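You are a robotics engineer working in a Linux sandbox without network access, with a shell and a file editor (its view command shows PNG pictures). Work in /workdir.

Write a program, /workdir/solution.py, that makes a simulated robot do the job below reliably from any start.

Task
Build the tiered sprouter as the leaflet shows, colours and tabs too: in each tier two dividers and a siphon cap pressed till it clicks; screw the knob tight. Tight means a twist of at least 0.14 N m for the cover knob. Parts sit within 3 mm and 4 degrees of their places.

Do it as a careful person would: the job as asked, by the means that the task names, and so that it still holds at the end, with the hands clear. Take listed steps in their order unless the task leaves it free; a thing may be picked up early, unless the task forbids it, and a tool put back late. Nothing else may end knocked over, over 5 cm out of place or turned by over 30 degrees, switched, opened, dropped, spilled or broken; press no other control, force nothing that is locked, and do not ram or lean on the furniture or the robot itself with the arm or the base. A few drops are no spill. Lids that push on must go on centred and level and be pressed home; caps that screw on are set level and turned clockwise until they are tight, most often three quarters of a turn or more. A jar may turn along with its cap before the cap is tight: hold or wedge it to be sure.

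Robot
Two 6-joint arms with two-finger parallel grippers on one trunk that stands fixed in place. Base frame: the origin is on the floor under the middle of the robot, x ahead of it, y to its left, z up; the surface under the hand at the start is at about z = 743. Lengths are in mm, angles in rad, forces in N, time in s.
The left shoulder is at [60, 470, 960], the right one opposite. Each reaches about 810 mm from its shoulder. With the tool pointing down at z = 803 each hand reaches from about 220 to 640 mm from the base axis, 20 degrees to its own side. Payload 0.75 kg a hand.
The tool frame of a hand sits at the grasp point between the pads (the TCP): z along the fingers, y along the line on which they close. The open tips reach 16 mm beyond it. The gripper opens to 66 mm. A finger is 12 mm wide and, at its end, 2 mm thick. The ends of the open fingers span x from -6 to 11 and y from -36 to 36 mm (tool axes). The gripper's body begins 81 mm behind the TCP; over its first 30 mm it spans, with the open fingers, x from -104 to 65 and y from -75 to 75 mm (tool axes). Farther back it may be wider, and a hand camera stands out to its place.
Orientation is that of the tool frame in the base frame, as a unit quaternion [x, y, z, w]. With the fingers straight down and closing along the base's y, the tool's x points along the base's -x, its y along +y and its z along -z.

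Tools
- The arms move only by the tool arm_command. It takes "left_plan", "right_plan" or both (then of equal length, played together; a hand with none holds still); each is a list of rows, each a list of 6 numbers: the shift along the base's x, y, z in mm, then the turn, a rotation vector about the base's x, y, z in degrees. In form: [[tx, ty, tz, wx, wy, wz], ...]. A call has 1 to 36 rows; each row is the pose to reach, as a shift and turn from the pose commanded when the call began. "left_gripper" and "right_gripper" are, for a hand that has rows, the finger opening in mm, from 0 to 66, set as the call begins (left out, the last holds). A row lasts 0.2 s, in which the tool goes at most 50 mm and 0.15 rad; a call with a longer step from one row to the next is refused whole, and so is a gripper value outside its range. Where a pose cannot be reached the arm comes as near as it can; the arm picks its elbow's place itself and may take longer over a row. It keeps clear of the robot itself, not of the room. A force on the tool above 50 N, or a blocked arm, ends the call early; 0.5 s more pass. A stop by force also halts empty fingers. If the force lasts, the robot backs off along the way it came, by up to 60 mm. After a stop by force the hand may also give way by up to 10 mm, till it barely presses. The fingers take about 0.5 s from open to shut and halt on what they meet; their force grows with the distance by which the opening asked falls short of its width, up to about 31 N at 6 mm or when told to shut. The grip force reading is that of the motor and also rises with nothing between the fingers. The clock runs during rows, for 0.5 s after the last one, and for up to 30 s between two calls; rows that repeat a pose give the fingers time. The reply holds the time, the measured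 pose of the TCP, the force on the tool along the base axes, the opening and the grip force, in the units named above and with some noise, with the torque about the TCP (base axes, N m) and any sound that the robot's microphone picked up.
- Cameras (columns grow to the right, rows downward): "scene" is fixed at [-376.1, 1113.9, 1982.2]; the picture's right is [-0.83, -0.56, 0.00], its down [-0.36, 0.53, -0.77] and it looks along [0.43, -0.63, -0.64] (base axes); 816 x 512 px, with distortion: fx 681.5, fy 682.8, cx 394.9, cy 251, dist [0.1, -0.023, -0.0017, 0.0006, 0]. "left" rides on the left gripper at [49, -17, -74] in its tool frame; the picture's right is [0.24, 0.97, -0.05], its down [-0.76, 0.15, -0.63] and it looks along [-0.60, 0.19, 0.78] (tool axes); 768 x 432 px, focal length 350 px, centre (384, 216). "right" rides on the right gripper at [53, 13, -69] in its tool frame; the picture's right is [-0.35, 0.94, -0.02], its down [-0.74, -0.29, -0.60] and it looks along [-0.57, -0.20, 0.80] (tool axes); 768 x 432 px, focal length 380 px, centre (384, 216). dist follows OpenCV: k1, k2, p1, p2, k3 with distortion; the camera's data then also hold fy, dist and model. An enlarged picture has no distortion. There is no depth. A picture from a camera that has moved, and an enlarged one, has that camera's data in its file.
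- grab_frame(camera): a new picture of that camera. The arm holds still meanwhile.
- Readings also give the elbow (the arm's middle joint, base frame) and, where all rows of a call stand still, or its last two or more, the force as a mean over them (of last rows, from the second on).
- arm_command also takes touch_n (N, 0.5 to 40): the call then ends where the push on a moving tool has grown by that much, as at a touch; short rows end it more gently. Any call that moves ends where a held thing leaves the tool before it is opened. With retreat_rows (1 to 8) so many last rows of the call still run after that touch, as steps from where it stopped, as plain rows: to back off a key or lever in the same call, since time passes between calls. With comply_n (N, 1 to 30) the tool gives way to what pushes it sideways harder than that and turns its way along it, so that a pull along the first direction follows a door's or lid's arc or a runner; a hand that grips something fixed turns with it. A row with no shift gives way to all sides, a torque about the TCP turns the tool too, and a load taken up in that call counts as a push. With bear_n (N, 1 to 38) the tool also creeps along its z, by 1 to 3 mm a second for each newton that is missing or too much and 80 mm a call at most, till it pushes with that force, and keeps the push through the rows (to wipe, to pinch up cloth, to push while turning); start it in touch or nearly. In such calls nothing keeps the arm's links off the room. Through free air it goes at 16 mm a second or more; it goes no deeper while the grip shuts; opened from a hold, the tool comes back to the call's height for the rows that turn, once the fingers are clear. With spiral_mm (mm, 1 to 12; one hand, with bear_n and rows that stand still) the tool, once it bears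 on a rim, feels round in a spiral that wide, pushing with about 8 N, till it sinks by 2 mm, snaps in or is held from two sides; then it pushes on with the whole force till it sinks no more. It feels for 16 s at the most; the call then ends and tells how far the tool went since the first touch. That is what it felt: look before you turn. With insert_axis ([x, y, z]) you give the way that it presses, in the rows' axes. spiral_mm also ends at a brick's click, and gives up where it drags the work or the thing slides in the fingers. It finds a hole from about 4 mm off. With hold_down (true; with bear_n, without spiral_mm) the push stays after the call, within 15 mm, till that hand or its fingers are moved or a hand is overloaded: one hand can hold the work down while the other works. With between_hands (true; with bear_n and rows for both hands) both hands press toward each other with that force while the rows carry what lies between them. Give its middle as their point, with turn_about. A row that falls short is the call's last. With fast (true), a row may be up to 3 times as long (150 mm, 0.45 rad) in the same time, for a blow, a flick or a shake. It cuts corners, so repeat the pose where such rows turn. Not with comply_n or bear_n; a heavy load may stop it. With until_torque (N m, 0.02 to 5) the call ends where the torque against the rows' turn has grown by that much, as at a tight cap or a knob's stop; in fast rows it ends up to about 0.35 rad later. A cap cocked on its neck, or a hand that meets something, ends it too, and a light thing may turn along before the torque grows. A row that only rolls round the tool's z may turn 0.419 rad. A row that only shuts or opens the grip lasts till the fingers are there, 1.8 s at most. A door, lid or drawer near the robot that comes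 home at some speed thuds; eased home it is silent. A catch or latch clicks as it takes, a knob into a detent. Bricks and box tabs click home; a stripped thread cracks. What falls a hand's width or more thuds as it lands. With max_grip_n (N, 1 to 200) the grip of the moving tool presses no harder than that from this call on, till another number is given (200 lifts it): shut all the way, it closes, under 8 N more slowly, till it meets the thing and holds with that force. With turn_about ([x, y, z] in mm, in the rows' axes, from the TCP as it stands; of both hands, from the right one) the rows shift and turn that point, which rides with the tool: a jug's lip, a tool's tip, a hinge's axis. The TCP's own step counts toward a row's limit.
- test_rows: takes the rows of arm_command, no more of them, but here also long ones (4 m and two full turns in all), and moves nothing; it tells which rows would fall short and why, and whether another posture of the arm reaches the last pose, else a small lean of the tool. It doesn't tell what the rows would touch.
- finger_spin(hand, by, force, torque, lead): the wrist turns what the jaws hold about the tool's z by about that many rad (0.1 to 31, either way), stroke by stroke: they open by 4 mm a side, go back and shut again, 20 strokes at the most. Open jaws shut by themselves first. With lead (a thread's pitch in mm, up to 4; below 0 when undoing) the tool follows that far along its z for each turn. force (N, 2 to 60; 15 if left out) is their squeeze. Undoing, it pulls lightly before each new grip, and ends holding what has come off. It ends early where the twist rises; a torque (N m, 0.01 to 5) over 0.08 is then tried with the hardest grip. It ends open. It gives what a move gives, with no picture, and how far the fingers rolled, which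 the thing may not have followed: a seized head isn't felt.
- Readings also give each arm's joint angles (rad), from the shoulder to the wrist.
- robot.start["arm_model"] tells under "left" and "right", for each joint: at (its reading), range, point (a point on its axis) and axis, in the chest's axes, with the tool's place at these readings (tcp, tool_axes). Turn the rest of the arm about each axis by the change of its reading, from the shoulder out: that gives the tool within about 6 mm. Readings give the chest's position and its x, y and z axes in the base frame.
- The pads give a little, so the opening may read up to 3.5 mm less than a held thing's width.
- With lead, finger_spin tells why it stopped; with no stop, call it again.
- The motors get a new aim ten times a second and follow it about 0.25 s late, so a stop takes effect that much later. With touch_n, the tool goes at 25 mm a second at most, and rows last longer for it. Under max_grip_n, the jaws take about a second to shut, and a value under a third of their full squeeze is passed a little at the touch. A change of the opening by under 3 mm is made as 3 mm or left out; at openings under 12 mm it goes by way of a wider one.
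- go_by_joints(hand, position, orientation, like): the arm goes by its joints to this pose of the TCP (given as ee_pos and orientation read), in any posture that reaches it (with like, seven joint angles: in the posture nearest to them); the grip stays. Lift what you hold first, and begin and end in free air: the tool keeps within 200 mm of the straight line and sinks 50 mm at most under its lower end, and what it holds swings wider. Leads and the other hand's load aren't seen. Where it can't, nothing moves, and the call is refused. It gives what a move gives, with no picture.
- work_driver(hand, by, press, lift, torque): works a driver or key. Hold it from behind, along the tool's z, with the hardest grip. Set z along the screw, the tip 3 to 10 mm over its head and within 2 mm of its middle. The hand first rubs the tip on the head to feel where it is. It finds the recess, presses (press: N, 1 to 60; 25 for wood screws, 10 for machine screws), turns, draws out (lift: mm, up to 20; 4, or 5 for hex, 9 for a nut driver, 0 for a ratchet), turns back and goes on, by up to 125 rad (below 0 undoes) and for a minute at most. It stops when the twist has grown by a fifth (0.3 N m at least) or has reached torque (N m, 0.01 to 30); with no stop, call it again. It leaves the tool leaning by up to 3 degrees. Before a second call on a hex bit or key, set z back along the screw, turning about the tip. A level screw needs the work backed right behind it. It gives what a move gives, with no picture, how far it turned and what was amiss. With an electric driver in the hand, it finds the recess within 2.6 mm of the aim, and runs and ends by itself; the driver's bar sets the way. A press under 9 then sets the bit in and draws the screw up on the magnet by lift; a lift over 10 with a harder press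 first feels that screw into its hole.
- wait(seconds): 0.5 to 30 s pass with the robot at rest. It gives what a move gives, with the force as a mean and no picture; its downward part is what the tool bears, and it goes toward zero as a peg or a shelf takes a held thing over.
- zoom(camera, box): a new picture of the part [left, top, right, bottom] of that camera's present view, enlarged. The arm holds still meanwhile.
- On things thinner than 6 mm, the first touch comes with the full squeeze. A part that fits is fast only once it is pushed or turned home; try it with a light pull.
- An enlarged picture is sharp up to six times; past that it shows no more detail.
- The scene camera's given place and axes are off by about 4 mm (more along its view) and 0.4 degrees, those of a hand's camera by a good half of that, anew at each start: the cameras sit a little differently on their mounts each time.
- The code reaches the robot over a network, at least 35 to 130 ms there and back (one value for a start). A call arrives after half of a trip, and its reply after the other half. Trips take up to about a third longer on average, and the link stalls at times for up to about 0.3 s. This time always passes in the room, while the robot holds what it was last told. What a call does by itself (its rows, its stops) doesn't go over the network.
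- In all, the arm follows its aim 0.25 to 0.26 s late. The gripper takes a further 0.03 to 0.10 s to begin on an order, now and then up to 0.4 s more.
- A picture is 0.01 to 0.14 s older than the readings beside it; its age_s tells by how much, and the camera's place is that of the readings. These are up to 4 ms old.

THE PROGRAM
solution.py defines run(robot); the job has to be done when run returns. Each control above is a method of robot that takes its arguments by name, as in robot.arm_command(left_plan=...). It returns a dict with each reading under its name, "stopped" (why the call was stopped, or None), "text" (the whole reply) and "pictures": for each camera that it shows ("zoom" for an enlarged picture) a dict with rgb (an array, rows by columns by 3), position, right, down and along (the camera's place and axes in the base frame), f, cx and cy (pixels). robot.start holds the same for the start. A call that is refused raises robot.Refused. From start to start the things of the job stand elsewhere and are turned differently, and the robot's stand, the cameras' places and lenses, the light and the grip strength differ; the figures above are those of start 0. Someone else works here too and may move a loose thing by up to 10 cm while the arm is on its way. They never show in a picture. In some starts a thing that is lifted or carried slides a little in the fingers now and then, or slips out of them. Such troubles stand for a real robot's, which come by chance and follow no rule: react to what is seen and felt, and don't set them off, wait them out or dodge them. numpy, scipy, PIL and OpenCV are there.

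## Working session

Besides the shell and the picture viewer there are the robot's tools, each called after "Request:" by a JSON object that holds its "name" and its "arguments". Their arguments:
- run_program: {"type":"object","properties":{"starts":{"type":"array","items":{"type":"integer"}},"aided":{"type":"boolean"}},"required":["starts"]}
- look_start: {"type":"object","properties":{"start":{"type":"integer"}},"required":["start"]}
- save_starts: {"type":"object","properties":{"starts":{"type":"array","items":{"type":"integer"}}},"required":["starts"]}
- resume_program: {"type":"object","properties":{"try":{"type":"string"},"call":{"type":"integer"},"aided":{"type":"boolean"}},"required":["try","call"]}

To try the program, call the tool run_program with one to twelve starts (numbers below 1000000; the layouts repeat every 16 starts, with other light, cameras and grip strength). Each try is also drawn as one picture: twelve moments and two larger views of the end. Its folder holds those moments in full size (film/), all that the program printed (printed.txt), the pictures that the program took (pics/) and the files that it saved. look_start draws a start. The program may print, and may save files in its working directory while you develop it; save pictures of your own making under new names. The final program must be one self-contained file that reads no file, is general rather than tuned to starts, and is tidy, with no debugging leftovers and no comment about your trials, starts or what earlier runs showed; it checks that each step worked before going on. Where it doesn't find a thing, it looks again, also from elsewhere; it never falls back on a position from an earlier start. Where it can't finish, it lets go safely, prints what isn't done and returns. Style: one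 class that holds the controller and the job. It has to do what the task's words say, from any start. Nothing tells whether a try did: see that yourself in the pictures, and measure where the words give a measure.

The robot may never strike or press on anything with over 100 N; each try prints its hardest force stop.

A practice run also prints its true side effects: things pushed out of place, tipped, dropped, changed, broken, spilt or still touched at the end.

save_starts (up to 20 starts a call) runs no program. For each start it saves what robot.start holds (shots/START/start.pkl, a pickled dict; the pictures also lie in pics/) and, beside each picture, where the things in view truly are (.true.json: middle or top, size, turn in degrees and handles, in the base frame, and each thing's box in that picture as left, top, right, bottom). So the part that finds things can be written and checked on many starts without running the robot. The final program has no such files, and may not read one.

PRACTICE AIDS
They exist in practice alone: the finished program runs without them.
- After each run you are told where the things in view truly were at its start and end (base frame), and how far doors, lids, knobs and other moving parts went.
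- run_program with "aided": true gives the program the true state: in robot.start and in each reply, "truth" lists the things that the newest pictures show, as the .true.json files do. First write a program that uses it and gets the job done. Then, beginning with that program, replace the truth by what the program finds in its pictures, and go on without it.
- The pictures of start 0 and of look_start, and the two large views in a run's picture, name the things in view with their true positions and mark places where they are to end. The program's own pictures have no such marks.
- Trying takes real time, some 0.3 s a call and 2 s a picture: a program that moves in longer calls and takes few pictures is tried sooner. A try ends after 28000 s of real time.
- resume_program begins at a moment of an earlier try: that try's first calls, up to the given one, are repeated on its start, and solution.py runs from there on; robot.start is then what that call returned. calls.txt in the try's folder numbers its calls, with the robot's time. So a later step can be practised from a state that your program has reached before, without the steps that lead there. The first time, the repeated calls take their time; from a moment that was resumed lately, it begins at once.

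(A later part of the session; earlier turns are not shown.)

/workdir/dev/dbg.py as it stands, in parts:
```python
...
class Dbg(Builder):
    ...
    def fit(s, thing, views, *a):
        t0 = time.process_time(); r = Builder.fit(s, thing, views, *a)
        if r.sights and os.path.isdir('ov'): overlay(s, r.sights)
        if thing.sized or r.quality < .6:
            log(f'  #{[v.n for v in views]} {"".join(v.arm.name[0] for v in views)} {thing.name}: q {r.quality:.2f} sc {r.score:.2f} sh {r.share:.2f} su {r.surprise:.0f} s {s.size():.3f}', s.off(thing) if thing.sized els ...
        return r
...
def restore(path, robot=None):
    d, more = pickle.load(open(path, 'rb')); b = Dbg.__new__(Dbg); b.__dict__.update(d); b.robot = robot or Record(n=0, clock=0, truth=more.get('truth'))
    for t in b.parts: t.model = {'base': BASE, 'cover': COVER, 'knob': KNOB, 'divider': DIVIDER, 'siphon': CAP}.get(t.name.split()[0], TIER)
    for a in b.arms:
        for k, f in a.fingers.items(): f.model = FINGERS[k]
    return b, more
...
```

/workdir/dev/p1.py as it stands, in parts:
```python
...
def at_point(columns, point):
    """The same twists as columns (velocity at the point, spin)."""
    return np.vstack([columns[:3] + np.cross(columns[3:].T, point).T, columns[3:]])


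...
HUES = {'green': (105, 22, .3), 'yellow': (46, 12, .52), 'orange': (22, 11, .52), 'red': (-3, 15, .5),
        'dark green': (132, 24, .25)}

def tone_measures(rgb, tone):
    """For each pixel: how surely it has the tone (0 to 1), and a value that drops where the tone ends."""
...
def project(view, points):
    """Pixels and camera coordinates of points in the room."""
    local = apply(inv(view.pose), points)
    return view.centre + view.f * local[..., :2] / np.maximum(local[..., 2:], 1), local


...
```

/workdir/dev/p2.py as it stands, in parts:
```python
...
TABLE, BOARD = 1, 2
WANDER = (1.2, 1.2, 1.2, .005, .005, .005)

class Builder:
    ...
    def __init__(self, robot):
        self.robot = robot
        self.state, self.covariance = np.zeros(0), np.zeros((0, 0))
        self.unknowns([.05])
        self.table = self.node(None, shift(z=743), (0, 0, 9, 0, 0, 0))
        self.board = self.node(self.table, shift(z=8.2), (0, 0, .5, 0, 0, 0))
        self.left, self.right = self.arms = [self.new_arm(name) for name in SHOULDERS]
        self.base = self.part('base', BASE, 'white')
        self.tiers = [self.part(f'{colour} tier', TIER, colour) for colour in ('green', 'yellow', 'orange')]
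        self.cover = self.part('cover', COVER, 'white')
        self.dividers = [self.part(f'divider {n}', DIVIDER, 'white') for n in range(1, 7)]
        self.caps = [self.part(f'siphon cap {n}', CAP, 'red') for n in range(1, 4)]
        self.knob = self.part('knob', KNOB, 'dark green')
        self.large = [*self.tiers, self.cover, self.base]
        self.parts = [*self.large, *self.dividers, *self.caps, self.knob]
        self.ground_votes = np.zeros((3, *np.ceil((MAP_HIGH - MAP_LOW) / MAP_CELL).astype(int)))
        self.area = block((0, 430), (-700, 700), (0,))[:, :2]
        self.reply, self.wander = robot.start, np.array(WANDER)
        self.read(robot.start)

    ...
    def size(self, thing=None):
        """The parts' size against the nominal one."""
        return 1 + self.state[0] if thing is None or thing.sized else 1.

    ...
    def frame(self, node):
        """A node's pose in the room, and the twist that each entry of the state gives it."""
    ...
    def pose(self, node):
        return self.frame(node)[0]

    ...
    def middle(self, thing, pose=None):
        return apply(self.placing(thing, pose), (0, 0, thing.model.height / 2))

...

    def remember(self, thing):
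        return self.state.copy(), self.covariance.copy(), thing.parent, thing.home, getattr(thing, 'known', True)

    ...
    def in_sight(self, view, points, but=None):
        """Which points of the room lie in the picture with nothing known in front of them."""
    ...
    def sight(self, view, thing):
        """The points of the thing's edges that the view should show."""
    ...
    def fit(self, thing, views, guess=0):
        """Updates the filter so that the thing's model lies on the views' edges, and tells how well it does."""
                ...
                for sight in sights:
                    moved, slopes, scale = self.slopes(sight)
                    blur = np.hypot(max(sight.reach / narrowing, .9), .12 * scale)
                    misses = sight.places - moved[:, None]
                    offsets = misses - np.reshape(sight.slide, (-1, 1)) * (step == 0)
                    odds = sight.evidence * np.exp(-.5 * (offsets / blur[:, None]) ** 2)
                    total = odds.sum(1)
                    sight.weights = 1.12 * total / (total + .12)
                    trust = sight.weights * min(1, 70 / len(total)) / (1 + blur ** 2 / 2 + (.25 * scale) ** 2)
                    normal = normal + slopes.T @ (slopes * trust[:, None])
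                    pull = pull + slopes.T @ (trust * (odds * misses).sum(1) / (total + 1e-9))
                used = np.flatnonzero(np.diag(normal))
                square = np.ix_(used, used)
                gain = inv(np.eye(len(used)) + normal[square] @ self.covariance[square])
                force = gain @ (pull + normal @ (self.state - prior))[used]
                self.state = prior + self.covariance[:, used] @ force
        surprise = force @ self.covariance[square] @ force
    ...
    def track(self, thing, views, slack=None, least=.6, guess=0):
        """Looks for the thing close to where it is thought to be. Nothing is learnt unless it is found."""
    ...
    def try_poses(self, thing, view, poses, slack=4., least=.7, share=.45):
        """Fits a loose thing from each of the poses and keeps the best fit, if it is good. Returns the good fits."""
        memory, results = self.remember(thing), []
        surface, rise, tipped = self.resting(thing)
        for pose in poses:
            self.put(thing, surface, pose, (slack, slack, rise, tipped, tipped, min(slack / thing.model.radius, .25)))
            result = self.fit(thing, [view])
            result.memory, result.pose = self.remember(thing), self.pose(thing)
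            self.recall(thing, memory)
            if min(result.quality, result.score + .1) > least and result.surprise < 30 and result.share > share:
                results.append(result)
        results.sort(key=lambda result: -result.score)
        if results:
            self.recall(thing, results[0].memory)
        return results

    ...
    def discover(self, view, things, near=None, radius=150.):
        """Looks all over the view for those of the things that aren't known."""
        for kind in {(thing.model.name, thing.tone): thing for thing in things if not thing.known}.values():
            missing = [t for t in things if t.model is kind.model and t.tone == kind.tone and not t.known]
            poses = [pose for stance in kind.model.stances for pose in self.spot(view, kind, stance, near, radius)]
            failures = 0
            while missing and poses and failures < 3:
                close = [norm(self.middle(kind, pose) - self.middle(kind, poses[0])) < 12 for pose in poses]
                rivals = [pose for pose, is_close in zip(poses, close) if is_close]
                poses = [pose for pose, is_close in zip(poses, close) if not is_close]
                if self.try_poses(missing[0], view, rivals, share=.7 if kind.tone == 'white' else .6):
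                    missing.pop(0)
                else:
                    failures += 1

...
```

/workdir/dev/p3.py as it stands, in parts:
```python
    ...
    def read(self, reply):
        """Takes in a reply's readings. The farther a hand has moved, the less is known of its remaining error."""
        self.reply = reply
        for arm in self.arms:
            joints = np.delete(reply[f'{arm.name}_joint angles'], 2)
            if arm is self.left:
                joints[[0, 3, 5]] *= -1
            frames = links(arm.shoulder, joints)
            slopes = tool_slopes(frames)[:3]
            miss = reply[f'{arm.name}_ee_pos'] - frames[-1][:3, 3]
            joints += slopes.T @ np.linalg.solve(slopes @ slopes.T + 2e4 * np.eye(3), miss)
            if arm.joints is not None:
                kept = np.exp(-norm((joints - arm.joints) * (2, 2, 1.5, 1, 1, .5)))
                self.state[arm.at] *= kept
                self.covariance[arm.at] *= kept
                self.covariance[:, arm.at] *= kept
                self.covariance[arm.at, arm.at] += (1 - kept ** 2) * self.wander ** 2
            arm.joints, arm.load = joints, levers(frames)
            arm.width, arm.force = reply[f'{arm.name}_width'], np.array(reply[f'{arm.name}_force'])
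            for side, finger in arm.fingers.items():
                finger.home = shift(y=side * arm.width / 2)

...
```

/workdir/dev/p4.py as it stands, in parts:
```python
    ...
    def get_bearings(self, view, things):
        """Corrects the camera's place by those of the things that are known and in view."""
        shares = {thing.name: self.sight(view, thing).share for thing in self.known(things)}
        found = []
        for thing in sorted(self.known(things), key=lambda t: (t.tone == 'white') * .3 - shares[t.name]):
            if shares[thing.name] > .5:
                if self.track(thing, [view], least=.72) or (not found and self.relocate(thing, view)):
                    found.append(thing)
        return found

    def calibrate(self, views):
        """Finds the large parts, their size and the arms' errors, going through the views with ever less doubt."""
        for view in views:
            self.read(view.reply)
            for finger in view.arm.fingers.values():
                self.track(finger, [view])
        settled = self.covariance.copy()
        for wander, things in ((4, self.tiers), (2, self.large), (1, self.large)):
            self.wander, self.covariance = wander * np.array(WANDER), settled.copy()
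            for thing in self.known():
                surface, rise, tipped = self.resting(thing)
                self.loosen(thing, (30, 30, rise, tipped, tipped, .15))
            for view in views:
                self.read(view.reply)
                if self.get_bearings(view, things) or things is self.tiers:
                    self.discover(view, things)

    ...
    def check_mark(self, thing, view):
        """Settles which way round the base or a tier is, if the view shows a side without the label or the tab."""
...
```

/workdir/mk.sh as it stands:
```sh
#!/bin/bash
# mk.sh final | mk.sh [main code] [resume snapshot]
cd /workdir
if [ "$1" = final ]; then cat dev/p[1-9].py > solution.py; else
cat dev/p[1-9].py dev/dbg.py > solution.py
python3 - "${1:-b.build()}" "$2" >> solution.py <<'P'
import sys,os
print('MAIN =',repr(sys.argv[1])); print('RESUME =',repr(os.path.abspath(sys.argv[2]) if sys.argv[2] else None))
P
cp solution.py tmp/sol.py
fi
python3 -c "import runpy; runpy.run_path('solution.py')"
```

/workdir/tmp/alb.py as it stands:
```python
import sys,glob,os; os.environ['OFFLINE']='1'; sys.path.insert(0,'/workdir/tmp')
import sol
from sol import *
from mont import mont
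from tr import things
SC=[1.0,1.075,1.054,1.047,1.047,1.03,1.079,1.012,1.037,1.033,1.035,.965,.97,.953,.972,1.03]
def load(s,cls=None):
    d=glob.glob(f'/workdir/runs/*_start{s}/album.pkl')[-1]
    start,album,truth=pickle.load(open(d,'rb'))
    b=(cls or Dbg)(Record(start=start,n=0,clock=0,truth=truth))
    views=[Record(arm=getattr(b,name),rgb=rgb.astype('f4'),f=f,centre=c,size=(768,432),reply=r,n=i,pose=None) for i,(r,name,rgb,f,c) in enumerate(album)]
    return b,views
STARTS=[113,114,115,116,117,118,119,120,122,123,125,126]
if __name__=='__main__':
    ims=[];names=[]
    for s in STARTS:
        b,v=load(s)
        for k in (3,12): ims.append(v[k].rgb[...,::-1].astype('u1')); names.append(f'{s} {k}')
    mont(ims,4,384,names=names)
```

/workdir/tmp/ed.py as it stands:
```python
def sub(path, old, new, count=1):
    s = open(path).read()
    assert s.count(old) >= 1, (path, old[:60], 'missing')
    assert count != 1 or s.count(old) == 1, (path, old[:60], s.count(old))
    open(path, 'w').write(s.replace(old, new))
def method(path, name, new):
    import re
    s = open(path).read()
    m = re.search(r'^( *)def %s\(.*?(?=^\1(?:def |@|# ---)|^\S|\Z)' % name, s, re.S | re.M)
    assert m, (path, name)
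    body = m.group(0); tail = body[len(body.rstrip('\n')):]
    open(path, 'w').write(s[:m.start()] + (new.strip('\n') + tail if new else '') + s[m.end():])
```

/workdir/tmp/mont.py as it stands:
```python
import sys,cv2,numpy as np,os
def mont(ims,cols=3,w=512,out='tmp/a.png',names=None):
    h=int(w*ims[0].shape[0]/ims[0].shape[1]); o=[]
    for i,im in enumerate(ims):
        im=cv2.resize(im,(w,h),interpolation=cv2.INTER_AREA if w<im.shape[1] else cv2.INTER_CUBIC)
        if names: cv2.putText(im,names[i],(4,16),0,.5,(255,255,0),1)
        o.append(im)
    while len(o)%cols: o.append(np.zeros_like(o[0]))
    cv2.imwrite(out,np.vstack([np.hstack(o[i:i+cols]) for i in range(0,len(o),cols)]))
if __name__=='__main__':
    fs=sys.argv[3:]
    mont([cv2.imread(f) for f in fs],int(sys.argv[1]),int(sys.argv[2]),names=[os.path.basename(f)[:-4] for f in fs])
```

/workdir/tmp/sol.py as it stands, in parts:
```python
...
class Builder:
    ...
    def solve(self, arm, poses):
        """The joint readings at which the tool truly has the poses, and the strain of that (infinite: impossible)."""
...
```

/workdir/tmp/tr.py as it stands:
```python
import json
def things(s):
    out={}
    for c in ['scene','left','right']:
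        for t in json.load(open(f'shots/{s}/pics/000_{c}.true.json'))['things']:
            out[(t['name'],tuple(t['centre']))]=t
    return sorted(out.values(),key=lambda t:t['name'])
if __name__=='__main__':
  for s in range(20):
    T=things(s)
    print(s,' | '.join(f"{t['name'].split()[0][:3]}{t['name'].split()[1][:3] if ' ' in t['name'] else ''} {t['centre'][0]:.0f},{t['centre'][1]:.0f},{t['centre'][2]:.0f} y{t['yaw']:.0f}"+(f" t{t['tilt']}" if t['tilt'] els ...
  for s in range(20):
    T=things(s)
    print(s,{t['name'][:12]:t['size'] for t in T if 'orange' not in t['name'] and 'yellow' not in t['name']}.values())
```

```bash
cd /workdir && f() { echo "== $1"; grep -h "$2:" tmp/o/$1/log.txt | sed 's/ at \[[^]]*\]//' | cut -c1-110 | grep -E "err \[ *-?[0-9]{1,2}\.[0-9]* +-?[0-9]{1,2}\." | tail -$3; }; f 114 cover 5; f 118 cover 5; f 120 cover 5; f 116 "yellow tier" 4; f 125 "orange tier" 4; f 114 "green tier" 8;  f 114 "yellow tier" 4; f 118 "yellow tier" 4; python3 - <<'E'
import sys; sys.path.insert(0,'tmp')
from alb import *
b,v=load(114)
mont([x.rgb[...,::-1].astype('u1') for x in v],4,384,names=[str(i) for i in range(16)])
E
```

```text
== 114
  #[8] r cover: q 1.00 sc 1.00 sh 0.61 su 2 s 1.019 err [15.7  9.1  2. ] yaw 0.8 tilt 0.0/0
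  #[8] r cover: q 1.00 sc 1.00 sh 0.61 su 7 s 1.023 err [ 7.6 13.   4.6] yaw -1.5 tilt 0.0/0
== 118
  #[8] r cover: q 1.00 sc 1.00 sh 0.68 su 3 s 1.073 err [-4.5  1.1  4.2] yaw -0.1 tilt 0.0/0
  #[9] r cover: q 0.99 sc 0.99 sh 0.61 su 4 s 1.072 err [-2.9  0.5  3.7] yaw 0.2 tilt 0.0/0
  #[5] l cover: q 0.99 sc 0.53 sh 1.00 su 1 s 1.068 err [2.1 4.1 2.7] yaw 0.8 tilt 0.0/0
  #[8] r cover: q 0.99 sc 0.99 sh 0.68 su 7 s 1.068 err [2.7 1.6 3.9] yaw 1.0 tilt 0.0/0
  #[9] r cover: q 0.99 sc 0.99 sh 0.61 su 3 s 1.066 err [2.2 3.4 4.4] yaw 0.9 tilt 0.0/0
== 120
== 116
  #[14] r yellow tier: q 0.92 sc 0.92 sh 0.60 su 5 s 1.038 err [ -7.9 -12.4   0.2] yaw 1.3 tilt 0.0/0
  #[5] l yellow tier: q 0.86 sc 0.63 sh 0.44 su 49 s 1.029 err [ 4.8 51.4  0. ] yaw 0.7 tilt 0.0/0
  #[8] r yellow tier: q 0.98 sc 0.85 sh 0.54 su 0 s 1.038 err [-8.4 -3.8 -2.3] yaw 0.1 tilt 0.0/0
  #[9] r yellow tier: q 0.97 sc 0.98 sh 0.34 su 5 s 1.039 err [-10.8  -5.3  -1.8] yaw 0.4 tilt 0.1/0
== 125
  #[5] l orange tier: q 0.29 sc 0.24 sh 0.81 su 6 s 0.953 err [19.2 50.8 -1.3] yaw 1.2 tilt 0.0/0
  #[8] r orange tier: q 0.99 sc 0.76 sh 0.57 su 1 s 0.949 err [13.4 -8.9 -2. ] yaw 0.0 tilt 0.0/0
  #[5] l orange tier: q 0.71 sc 0.66 sh 0.55 su 35 s 0.933 err [18.1 39.6  6.6] yaw 2.1 tilt 0.0/0
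  #[8] r orange tier: q 0.99 sc 0.77 sh 0.58 su 0 s 0.944 err [13.7 -8.6  2.2] yaw 0.5 tilt 0.0/0
== 114
  #[11] r green tier: q 0.55 sc 0.64 sh 0.62 su 9 s 1.037 err [23.1  3.2  1. ] yaw -1.2 tilt 0.2/0
  #[0] l green tier: q 0.79 sc 0.70 sh 0.90 su 5 s 1.060 err [57.5  6.8  3.7] yaw -3.1 tilt 0.3/0
  #[1] l green tier: q 0.46 sc 0.39 sh 0.64 su 11 s 0.963 err [20.7 14.2 12.5] yaw -1.7 tilt 0.3/0
  #[1] l green tier: q 0.46 sc 0.40 sh 0.64 su 10 s 0.960 err [20.  13.8 12.4] yaw -2.0 tilt 0.3/0
  #[2] l green tier: q 0.78 sc 0.80 sh 0.71 su 65 s 1.010 err [20.6  7.2  4.9] yaw -1.6 tilt 0.4/0
  #[2] l green tier: q 0.79 sc 0.80 sh 0.72 su 64 s 1.010 err [20.7  7.   4.9] yaw -1.6 tilt 0.4/0
  #[11] r green tier: q 0.57 sc 0.61 sh 0.61 su 11 s 1.034 err [24.4 -0.9  1.6] yaw -1.3 tilt 0.4/0
  #[11] r green tier: q 0.58 sc 0.63 sh 0.58 su 9 s 1.039 err [26.1  1.6  2.4] yaw -1.4 tilt 0.4/0
== 114
  #[1] l yellow tier: q 0.84 sc 0.84 sh 0.59 su 29 s 1.020 err [18.   3.8  5.4] yaw -6.8 tilt 0.0/0
  #[2] l yellow tier: q 0.97 sc 0.97 sh 0.59 su 29 s 1.027 err [11.2  7.9  7.5] yaw -3.4 tilt 0.0/0
  #[10] r yellow tier: q 0.96 sc 0.95 sh 0.59 su 1 s 1.032 err [14.5  3.2  3. ] yaw -1.1 tilt 0.0/0
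  #[13] r yellow tier: q 0.93 sc 0.92 sh 0.83 su 2 s 1.039 err [13.8  2.6  2.7] yaw -0.7 tilt 0.1/0
== 118
  #[13] r yellow tier: q 0.94 sc 0.87 sh 0.92 su 5 s 1.069 err [-11.5  18.    4.1] yaw -179.6 tilt 0.2/0
  #[2] l yellow tier: q 0.60 sc 0.61 sh 0.54 su 3 s 1.060 err [-13.9  17.9   2.3] yaw -179.2 tilt 0.2/0
  #[10] r yellow tier: q 0.90 sc 0.87 sh 0.77 su 1 s 1.066 err [-10.5  20.3   3.5] yaw -179.7 tilt 0.2/0
  #[13] r yellow tier: q 0.94 sc 0.87 sh 0.93 su 1 s 1.064 err [-9.9 18.5  3.9] yaw -179.5 tilt 0.3/0
```

View /workdir/tmp/a.png

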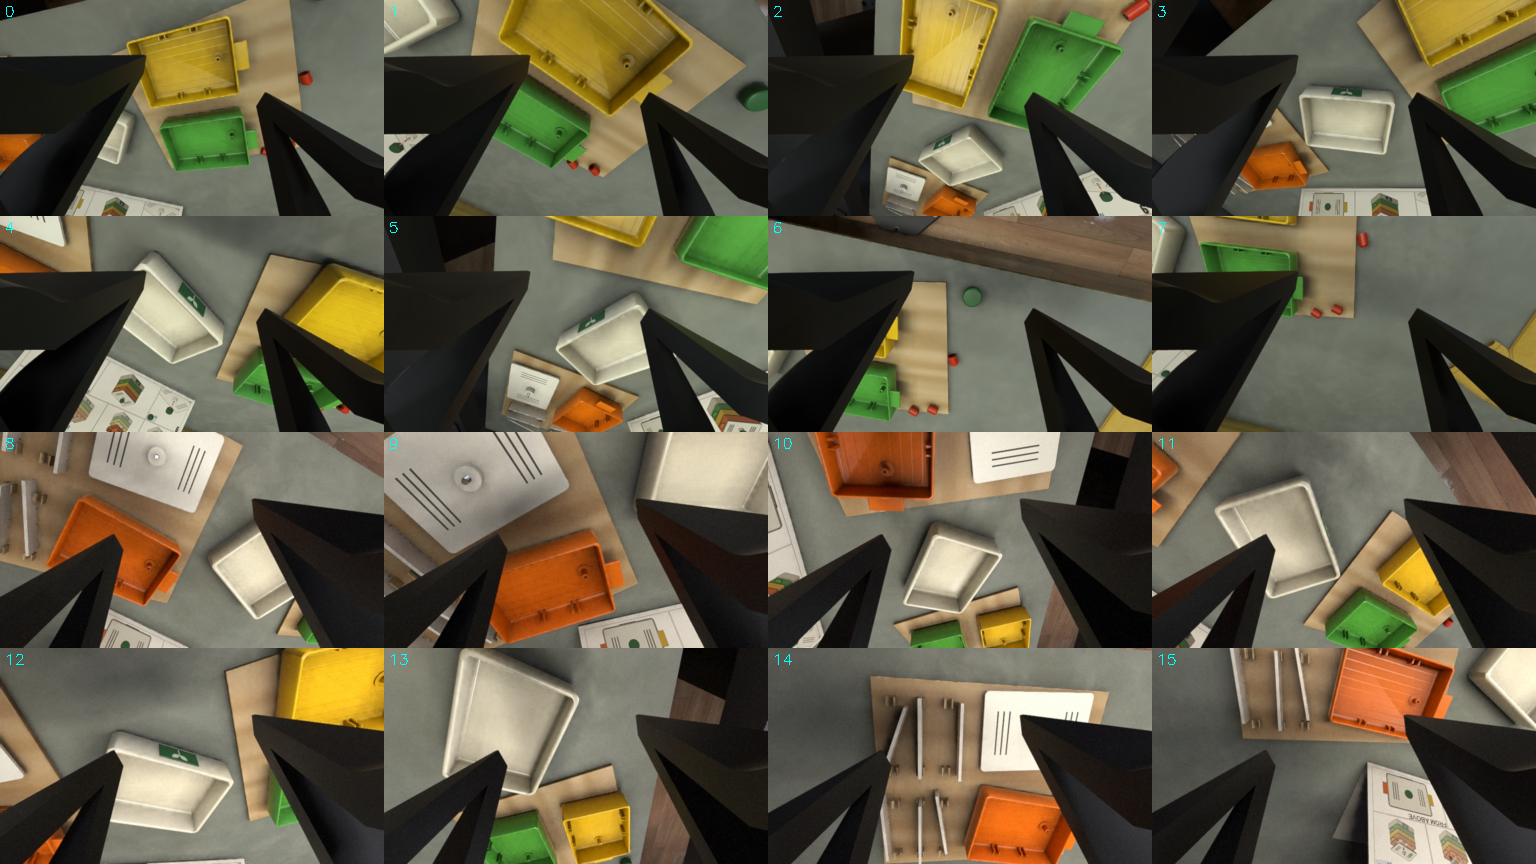

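```bash
cd /workdir && python3 - <<'E'
import sys; sys.path.insert(0,'tmp')
from ed import *
p='dev/p2.py'
sub(p,"self.reply, self.wander = robot.start, np.array(WANDER)","self.reply, self.doubt, self.album = robot.start, 1., []")
sub(p,"trust = sight.weights * min(1, 70 / len(total)) / (1 + blur ** 2 / 2 + (.25 * scale) ** 2)","variance = self.doubt ** 2 + blur ** 2 / 2 + (.25 * scale) ** 2\n                    trust = sight.weights * min(1, 70 / len(total)) / variance")
sub(p,"share=.7 if kind.tone == 'white' else .6","share=.6 if kind.tone == 'white' else .5")
sub('dev/p3.py',"self.wander ** 2","(self.doubt * WANDER) ** 2")
sub(p,"WANDER = (1.2, 1.2, 1.2, .005, .005, .005)","WANDER = np.array([1.2, 1.2, 1.2, .005, .005, .005])")
p='dev/p4.py'
method(p,'calibrate','''
    def calibrate(self, views):
        for view in views:
            self.read(view.reply)
            for finger in view.arm.fingers.values():
                self.track(finger, [view])
        for self.doubt in (4, 2, 1):
            for view in views:
                self.read(view.reply)
                self.get_bearings(view, self.large)
                if self.doubt == 4:
                    self.discover(view, self.large)
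''')
sub(p,'''                    found.append(thing)
''','''                    found.append(thing)
                    if thing is not self.cover and not thing.checked:
                        self.check_mark(thing, view)
''')
E
./mk.sh; time python3 tmp/cal.py
```

```text
113 s 1.059/1.075 cpu 26 0011110111321300 2152130111321300 2152130111321300 off [-14.   21.1   7.2] [-0.2  0.   0.5] res [3.  1.3 3.  2.5 1.2] unk []
114 s 1.047/1.054 cpu 35 0110020021201221 1142030031201221 1152030031201221 off [-1.6  1.4 -1.4] [-0.2 -0.4  0.5] res [1.4 1.3 1.3 0.7 1.1] unk []
115 s 1.022/1.047 cpu 18 0121011021131300 3243021011431300 3243021011421310 off [-16.2  37.2   7.9] [-0.1 -0.1  0.3] res [4.3 6.7 5.9 3.7 1.1] unk []
116 s 1.043/1.047 cpu 23 0123230000332210 2133220031332211 2133220021332211 off [-0.7 -6.6  0.3] [-0.1 -0.2  0.5] res [0.8 0.8 0.  0.1 0.4] unk []
117 s 1.024/1.03 cpu 26 0111111110321300 2231120110221300 2231120110221300 off [-2.9  0.9 -0.1] [0.1 0.2 0.7] res [0.2 1.7 0.8 1.3] unk ['green tier']
118 s 1.068/1.079 cpu 32 0111020022221320 1133130032321320 1132130032321320 off [ 0.7 -0.8  3.2] [-0.2 -0.2  0.1] res [ 3.7 14.7  4.5  3.2  4.3] unk []
119 s 1.013/1.012 cpu 42 0011000101100110 2131010131220211 3142120131220211 off [ 1.4  8.9 -1.8] [-0.  -0.4 -0.2] res [3.1 2.  0.7 1.4 0.9] unk []
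120 s 0.989/1.037 cpu 23 0101000020111200 2231020030320200 3231021030320200 off [-8.9 17.3  2.9] [-0.2 -0.3 -1.1] res [10.9  7.3  9.3  9.4  4.9] unk []
122 s 1.024/1.035 cpu 46 0020010011121210 2053030021231220 2143030021231220 off [19.2 -6.8  4.5] [-0.1  0.  -1.3] res [1.  0.9 1.1 1.  1.9] unk []
123 s 0.958/0.965 cpu 20 0221222110320300 2222222121421300 2231222121421300 off [-1.1 -1.6 -2.6] [-0.  -0.3  2.1] res [0.9 1.4 0.8 0.7 0.7] unk []
125 s 0.941/0.953 cpu 21 0020110011311300 2133120021411300 2033120021411300 off [ -0.3 -11.    3.8] [ 0.  -0.3 -0.6] res [2.6 1.3 0.6 2.  0.8] unk []
126 s 0.960/0.972 cpu 42 0002130020330100 1032130020320100 1032130020320100 off [-20.   29.3   0.9] [-0.3  0.1  0.4] res [0.4 0.5 0.1] unk ['green tier', 'cover']
real	3m19.425s
user	5m53.193s
sys	0m1.987s
```

```bash
cd /workdir && python3 - <<'E'
import sys; sys.path.insert(0,'tmp')
from ed import *
sub('dev/dbg.py',"s {s.size():.3f}'","s {s.size():.3f}~{1e3 * s.covariance[0, 0] ** .5:.0f}'")
E
./mk.sh; python3 tmp/cal.py 120 115; grep -E "q (0\.[789]|1)" tmp/o/120/log.txt | sed 's/ at \[[^]]*\]//' | cut -c1-110 | head -42
```

```text
120 s 0.989/1.037 cpu 24 0101000020111200 2231020030320200 3231021030320200 off [-8.9 17.3  2.9] [-0.2 -0.3 -1.1] res [10.9  7.3  9.3  9.4  4.9] unk []
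115 s 1.022/1.047 cpu 19 0121011021131300 3243021011431300 3243021011421310 off [-16.2  37.2   7.9] [-0.1 -0.1  0.3] res [4.3 6.7 5.9 3.7 1.1] unk []
  #[0] l green tier: q 0.81 sc 0.82 sh 0.65 su 0 s 0.993~31 err [-16.  -19.3   2. ] yaw 1.9 tilt 0.0/0
  #[0] l cover: q 0.88 sc 0.94 sh 0.58 su 3 s 0.994~27 err [-11.9 -20.2   5.1] yaw 1.7 tilt 0.0/0
  #[1] l green tier: q 0.82 sc 0.87 sh 0.80 su 6 s 0.976~28 err [-15.  -17.9   3.5] yaw 1.1 tilt 0.0/0
  #[1] l cover: q 0.93 sc 0.98 sh 0.60 su 1 s 0.969~24 err [ -7.8 -15.1   6.1] yaw 0.5 tilt 0.0/0
  #[2] l yellow tier: q 0.81 sc 0.68 sh 0.91 su 9 s 0.936~15 err [-15.1  52.4   7. ] yaw -4.1 tilt 0.0/0
  #[2] l base: q 0.90 sc 0.73 sh 1.00 su 0 s 0.936~14 err [-11.   30.6   7.7] yaw -1.1 tilt 0.0/0
  #[3] l yellow tier: q 0.70 sc 0.59 sh 0.84 su 15 s 0.936~14 err [-14.7  50.2   7.8] yaw -2.6 tilt 0.0/0
  #[3] l yellow tier: q 0.70 sc 0.62 sh 0.84 su 17 s 0.935~14 err [-14.6  49.8   8. ] yaw -2.4 tilt 0.0/0
  #[3] l base: q 0.76 sc 0.75 sh 0.73 su 15 s 0.943~14 err [-11.7  28.6   7.5] yaw -0.1 tilt 0.0/0
  #[5] l orange tier: q 0.94 sc 0.82 sh 0.93 su 0 s 0.941~12 err [ 4.2 36.4  7.2] yaw -0.9 tilt 0.0/0
  #[8] r yellow tier: q 0.73 sc 0.72 sh 0.98 su 10 s 0.949~12 err [-14.9  49.3  10.4] yaw -3.0 tilt 0.0/0
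  #[8] r orange tier: q 0.78 sc 0.75 sh 0.59 su 11 s 0.945~11 err [-1.  39.9 13.3] yaw -0.3 tilt 0.0/0
  #[10] r green tier: q 0.71 sc 0.75 sh 0.88 su 6 s 0.940~10 err [-17.1 -13.4  14.5] yaw 0.5 tilt 0.0/0
  #[10] r green tier: q 0.72 sc 0.77 sh 0.88 su 6 s 0.940~10 err [-17.1 -13.4  14.6] yaw 0.5 tilt 0.0/0
  #[11] r yellow tier: q 0.82 sc 0.78 sh 0.69 su 8 s 0.936~10 err [-10.1  46.1  12.9] yaw -0.4 tilt 0.0/0
  #[12] r base: q 0.75 sc 0.68 sh 1.00 su 7 s 0.943~9 err [-11.5  26.7  13. ] yaw 0.9 tilt 0.0/0
  #[13] r cover: q 0.97 sc 0.44 sh 1.00 su 2 s 0.944~9 err [ -6.3 -11.4  13.7] yaw 1.0 tilt 0.0/0
  #[13] r base: q 0.89 sc 0.73 sh 0.63 su 8 s 0.938~9 err [-11.1  23.4  12.3] yaw 0.9 tilt 0.0/0
  #[0] l green tier: q 0.91 sc 0.86 sh 0.65 su 4 s 0.938~8 err [-17.3 -10.7  13.7] yaw 0.6 tilt 0.0/0
  #[0] l cover: q 0.98 sc 0.99 sh 0.58 su 5 s 0.939~8 err [-6.4 -8.  15.2] yaw 0.7 tilt 0.0/0
  #[1] l green tier: q 0.86 sc 0.91 sh 0.79 su 4 s 0.942~8 err [-16.3 -10.8  13. ] yaw 0.5 tilt 0.0/0
  #[1] l cover: q 0.96 sc 0.99 sh 0.60 su 6 s 0.943~8 err [-6.4 -7.6 12.4] yaw 0.6 tilt 0.0/0
  #[2] l orange tier: q 0.85 sc 0.77 sh 0.89 su 2 s 0.946~7 err [-0.5 37.9  9.9] yaw -0.1 tilt 0.0/0
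  #[2] l yellow tier: q 0.87 sc 0.75 sh 0.91 su 6 s 0.945~7 err [-10.4  42.6   9.6] yaw -0.2 tilt 0.0/0
  #[2] l base: q 0.88 sc 0.72 sh 1.00 su 1 s 0.946~7 err [-11.8  24.5  10. ] yaw -179.3 tilt 0.0/0
  #[3] l yellow tier: q 0.92 sc 0.81 sh 0.84 su 30 s 0.953~7 err [-9.5 39.  10.7] yaw 0.4 tilt 0.0/0
  #[3] l yellow tier: q 0.92 sc 0.81 sh 0.84 su 31 s 0.953~7 err [-9.5 38.9 10.7] yaw 0.4 tilt 0.0/0
  #[3] l base: q 0.74 sc 0.73 sh 0.74 su 23 s 0.954~7 err [-11.7  23.6  10.1] yaw -179.1 tilt 0.0/0
  #[5] l orange tier: q 0.95 sc 0.81 sh 0.92 su 2 s 0.954~7 err [-0.4 35.3  9.5] yaw 0.3 tilt 0.0/0
  #[5] l yellow tier: q 0.81 sc 0.69 sh 0.87 su 14 s 0.956~7 err [-10.1  38.1   9.4] yaw 0.1 tilt 0.0/0
  #[6] l green tier: q 0.70 sc 0.74 sh 0.77 su 15 s 0.965~6 err [-16.1  -2.5   9.1] yaw 1.0 tilt 0.0/0
  #[8] r yellow tier: q 0.85 sc 0.79 sh 0.95 su 7 s 0.959~7 err [-9.7 37.3  9. ] yaw 0.3 tilt 0.0/0
  #[8] r orange tier: q 0.94 sc 0.89 sh 0.58 su 8 s 0.960~7 err [-0.4 35.  10. ] yaw 0.7 tilt 0.0/0
  #[8] r base: q 0.89 sc 0.48 sh 0.55 su 16 s 0.960~7 err [-12.   24.4  11.6] yaw -179.2 tilt 0.1/0
  #[10] r yellow tier: q 0.83 sc 0.80 sh 0.82 su 6 s 0.963~6 err [-8.6 34.2  8.7] yaw 0.4 tilt 0.1/0
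  #[10] r cover: q 0.97 sc 0.38 sh 1.00 su 19 s 0.965~6 err [-8.3 -1.2 11. ] yaw 0.9 tilt 0.0/0
  #[10] r base: q 0.74 sc 0.60 sh 1.00 su 2 s 0.966~6 err [-12.5  23.3  10.4] yaw -179.2 tilt 0.0/0
  #[11] r yellow tier: q 0.84 sc 0.82 sh 0.68 su 1 s 0.967~6 err [-8.  32.8  7.9] yaw 0.9 tilt 0.2/0
  #[11] r base: q 0.92 sc 0.72 sh 1.00 su 18 s 0.965~6 err [-12.5  23.8   9.1] yaw -179.3 tilt 0.0/0
  #[13] r cover: q 0.99 sc 0.45 sh 1.00 su 0 s 0.965~6 err [-8.2 -0.7  9.9] yaw 1.0 tilt 0.0/0
  #[13] r base: q 0.89 sc 0.75 sh 0.63 su 1 s 0.964~6 err [-12.5  23.6   9.1] yaw -179.3 tilt 0.0/0
  #[0] l green tier: q 0.92 sc 0.86 sh 0.64 su 10 s 0.967~6 err [-15.3  -0.7   8.6] yaw 0.8 tilt 0.1/0
```

```bash
cd /workdir && python3 - <<'E'
import sys; sys.path.insert(0,'tmp')
from ed import *
p='dev/p2.py'
sub(p,'''    def remember(self''','''    def anchor(self, thing, camera):
        """The thing's place on the ground was taken from the camera's, so it shares the errors of that."""
        (pose, own), (eye, motion) = self.frame(thing), self.frame(camera)
        slopes = at_point(own - motion, self.middle(thing))
        ray = pose[:3, 3] - eye[:3, 3]
        slopes = np.vstack([slopes[:2] - np.outer(ray[:2] / ray[Z], slopes[Z]), slopes[5]])
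        at, mixing = thing.at[[X, Y, 5]], np.eye(len(self.state))
        mixing[at] = 2 * mixing[at] - np.linalg.solve(slopes[:, at], slopes)
        self.covariance = mixing @ self.covariance @ mixing.T

    def remember(self''')
sub(p,'''            result = self.fit(thing, [view])
            result.memory''','''            self.anchor(thing, view.arm.camera)
            result = self.fit(thing, [view])
            result.memory''')
sub(p,"if min(result.quality, result.score + .1) > least and","if min(result.quality, result.score + .2) > least and")
E
./mk.sh; time python3 tmp/cal.py
```

```text
113 s 1.068/1.075 cpu 26 0011110101321310 2152120111321310 2152120111321310 off [6.1 2.4 4.5] [-0.1  0.  -0.2] res [1.  0.3 1.3 0.7 1.1] unk []
114 s 1.049/1.054 cpu 33 0111020021201221 1152030031201221 1152030031201221 off [ 0.9  4.7 -2.3] [-0.1 -0.4 -0.4] res [1.5 1.5 1.6 0.6 1.1] unk []
115 s 1.038/1.047 cpu 16 0121021011421310 2243121011421310 2243121011421310 off [ 6.  -2.3  4. ] [-0.1 -0.1 -0. ] res [0.8 1.9 1.5 1.3 0.9] unk []
116 s 1.043/1.047 cpu 23 0123220000332210 2133220121332211 2133220021332211 off [ 0.2  1.  -1.6] [-0.1 -0.3 -0.4] res [2.5 2.  0.3 0.1 0.8] unk []
117 s 1.024/1.03 cpu 25 0111110110321300 2241120110321300 2241120110321300 off [-0.2 -6.1 -1.9] [ 0.  -0.1  0.1] res [1.  0.7 1.1 0.8 1.3] unk []
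118 s 1.070/1.079 cpu 32 0111120022221320 1132130032321320 1132130032321320 off [0.5 6.4 2.6] [-0.2 -0.2 -0.3] res [ 4.2 15.2  3.9  3.6  4.3] unk []
119 s 1.005/1.012 cpu 28 0010100121220211 3142120131220211 3142120121220211 off [-2.5 -6.4  0.3] [-0.  -0.3  0.3] res [1.8 2.  2.1 1.  0.7] unk []
120 s 1.023/1.037 cpu 43 0100111030221100 1131121030311100 1131121030321100 off [ 6.4 11.5 -0.1] [-0.2 -0.  -1.2] res [0.7 1.3 0.3 1.8] unk ['cover']
122 s 1.024/1.035 cpu 40 0022020011221210 2043030021231220 2043030021221220 off [6.9 1.8 3. ] [-0.1  0.  -0.1] res [1.  0.9 1.2 0.9 1.8] unk []
123 s 0.957/0.965 cpu 33 0111111101421300 2231222121411300 2232222121411300 off [-0.2 -3.9 -2.1] [-0.  -0.3  0.3] res [0.8 1.2 1.  0.5 0.7] unk []
125 s 0.943/0.953 cpu 42 0012000021310200 2033020021411300 2033120031411300 off [-6.5  3.   2.4] [-0.  -0.4 -0. ] res [0.8 0.9 0.9 1.2 1.9] unk []
126 s 0.967/0.972 cpu 49 0000120020320100 1032130020320100 1032130020320100 off [ 2.2 -3.8 -0.3] [-0.2  0.1  0.6] res [1.2 1.2 1.3] unk ['green tier', 'cover']
real	3m35.342s
user	6m29.300s
sys	0m2.045s
```

```bash
cd /workdir && cat > tmp/kn.py <<'E'
import sys; sys.path.insert(0,'tmp')
from alb import *
ims=[];names=[]
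for s in STARTS:
    _,views=load(s); b=restore(f'tmp/o/{s}/snap/end_0000.pkl')[0]
    k=[t for t in _.robot.truth if t['name']=='cover knob'][0]['centre']; n=0
    for v in [views[i] for i in (6,1,0,7,2,3)]:
        v.arm=getattr(b,v.arm.name); b.read(v.reply)
        if b.in_sight(v,np.array([k,np.add(k,(0,20,0)),np.add(k,(0,-20,0))],float)).all() and n<2:
            p=project(v,np.array([k]))[0][0]; rgb=v.rgb*v.arm.gains
            c=cv2.getRectSubPix(rgb.astype('f4'),(90,90),tuple(p)); n+=1
            su,l=tone_measures(c,'dark green')
            ims.append(np.clip(np.hstack([c[...,::-1],np.dstack([l*300,l*300,su*255])]),0,255).astype('u1')); names.append(str(s))
mont(ims,5,300,names=names)
E
python3 - <<'E'
import sys; sys.path.insert(0,'tmp')
from ed import *
sub('dev/p1.py',"'dark green': (132, 24, .25)","'dark green': (115, 50, .18)")
E
./mk.sh; python3 tmp/kn.py
```

```text
(no output)
```

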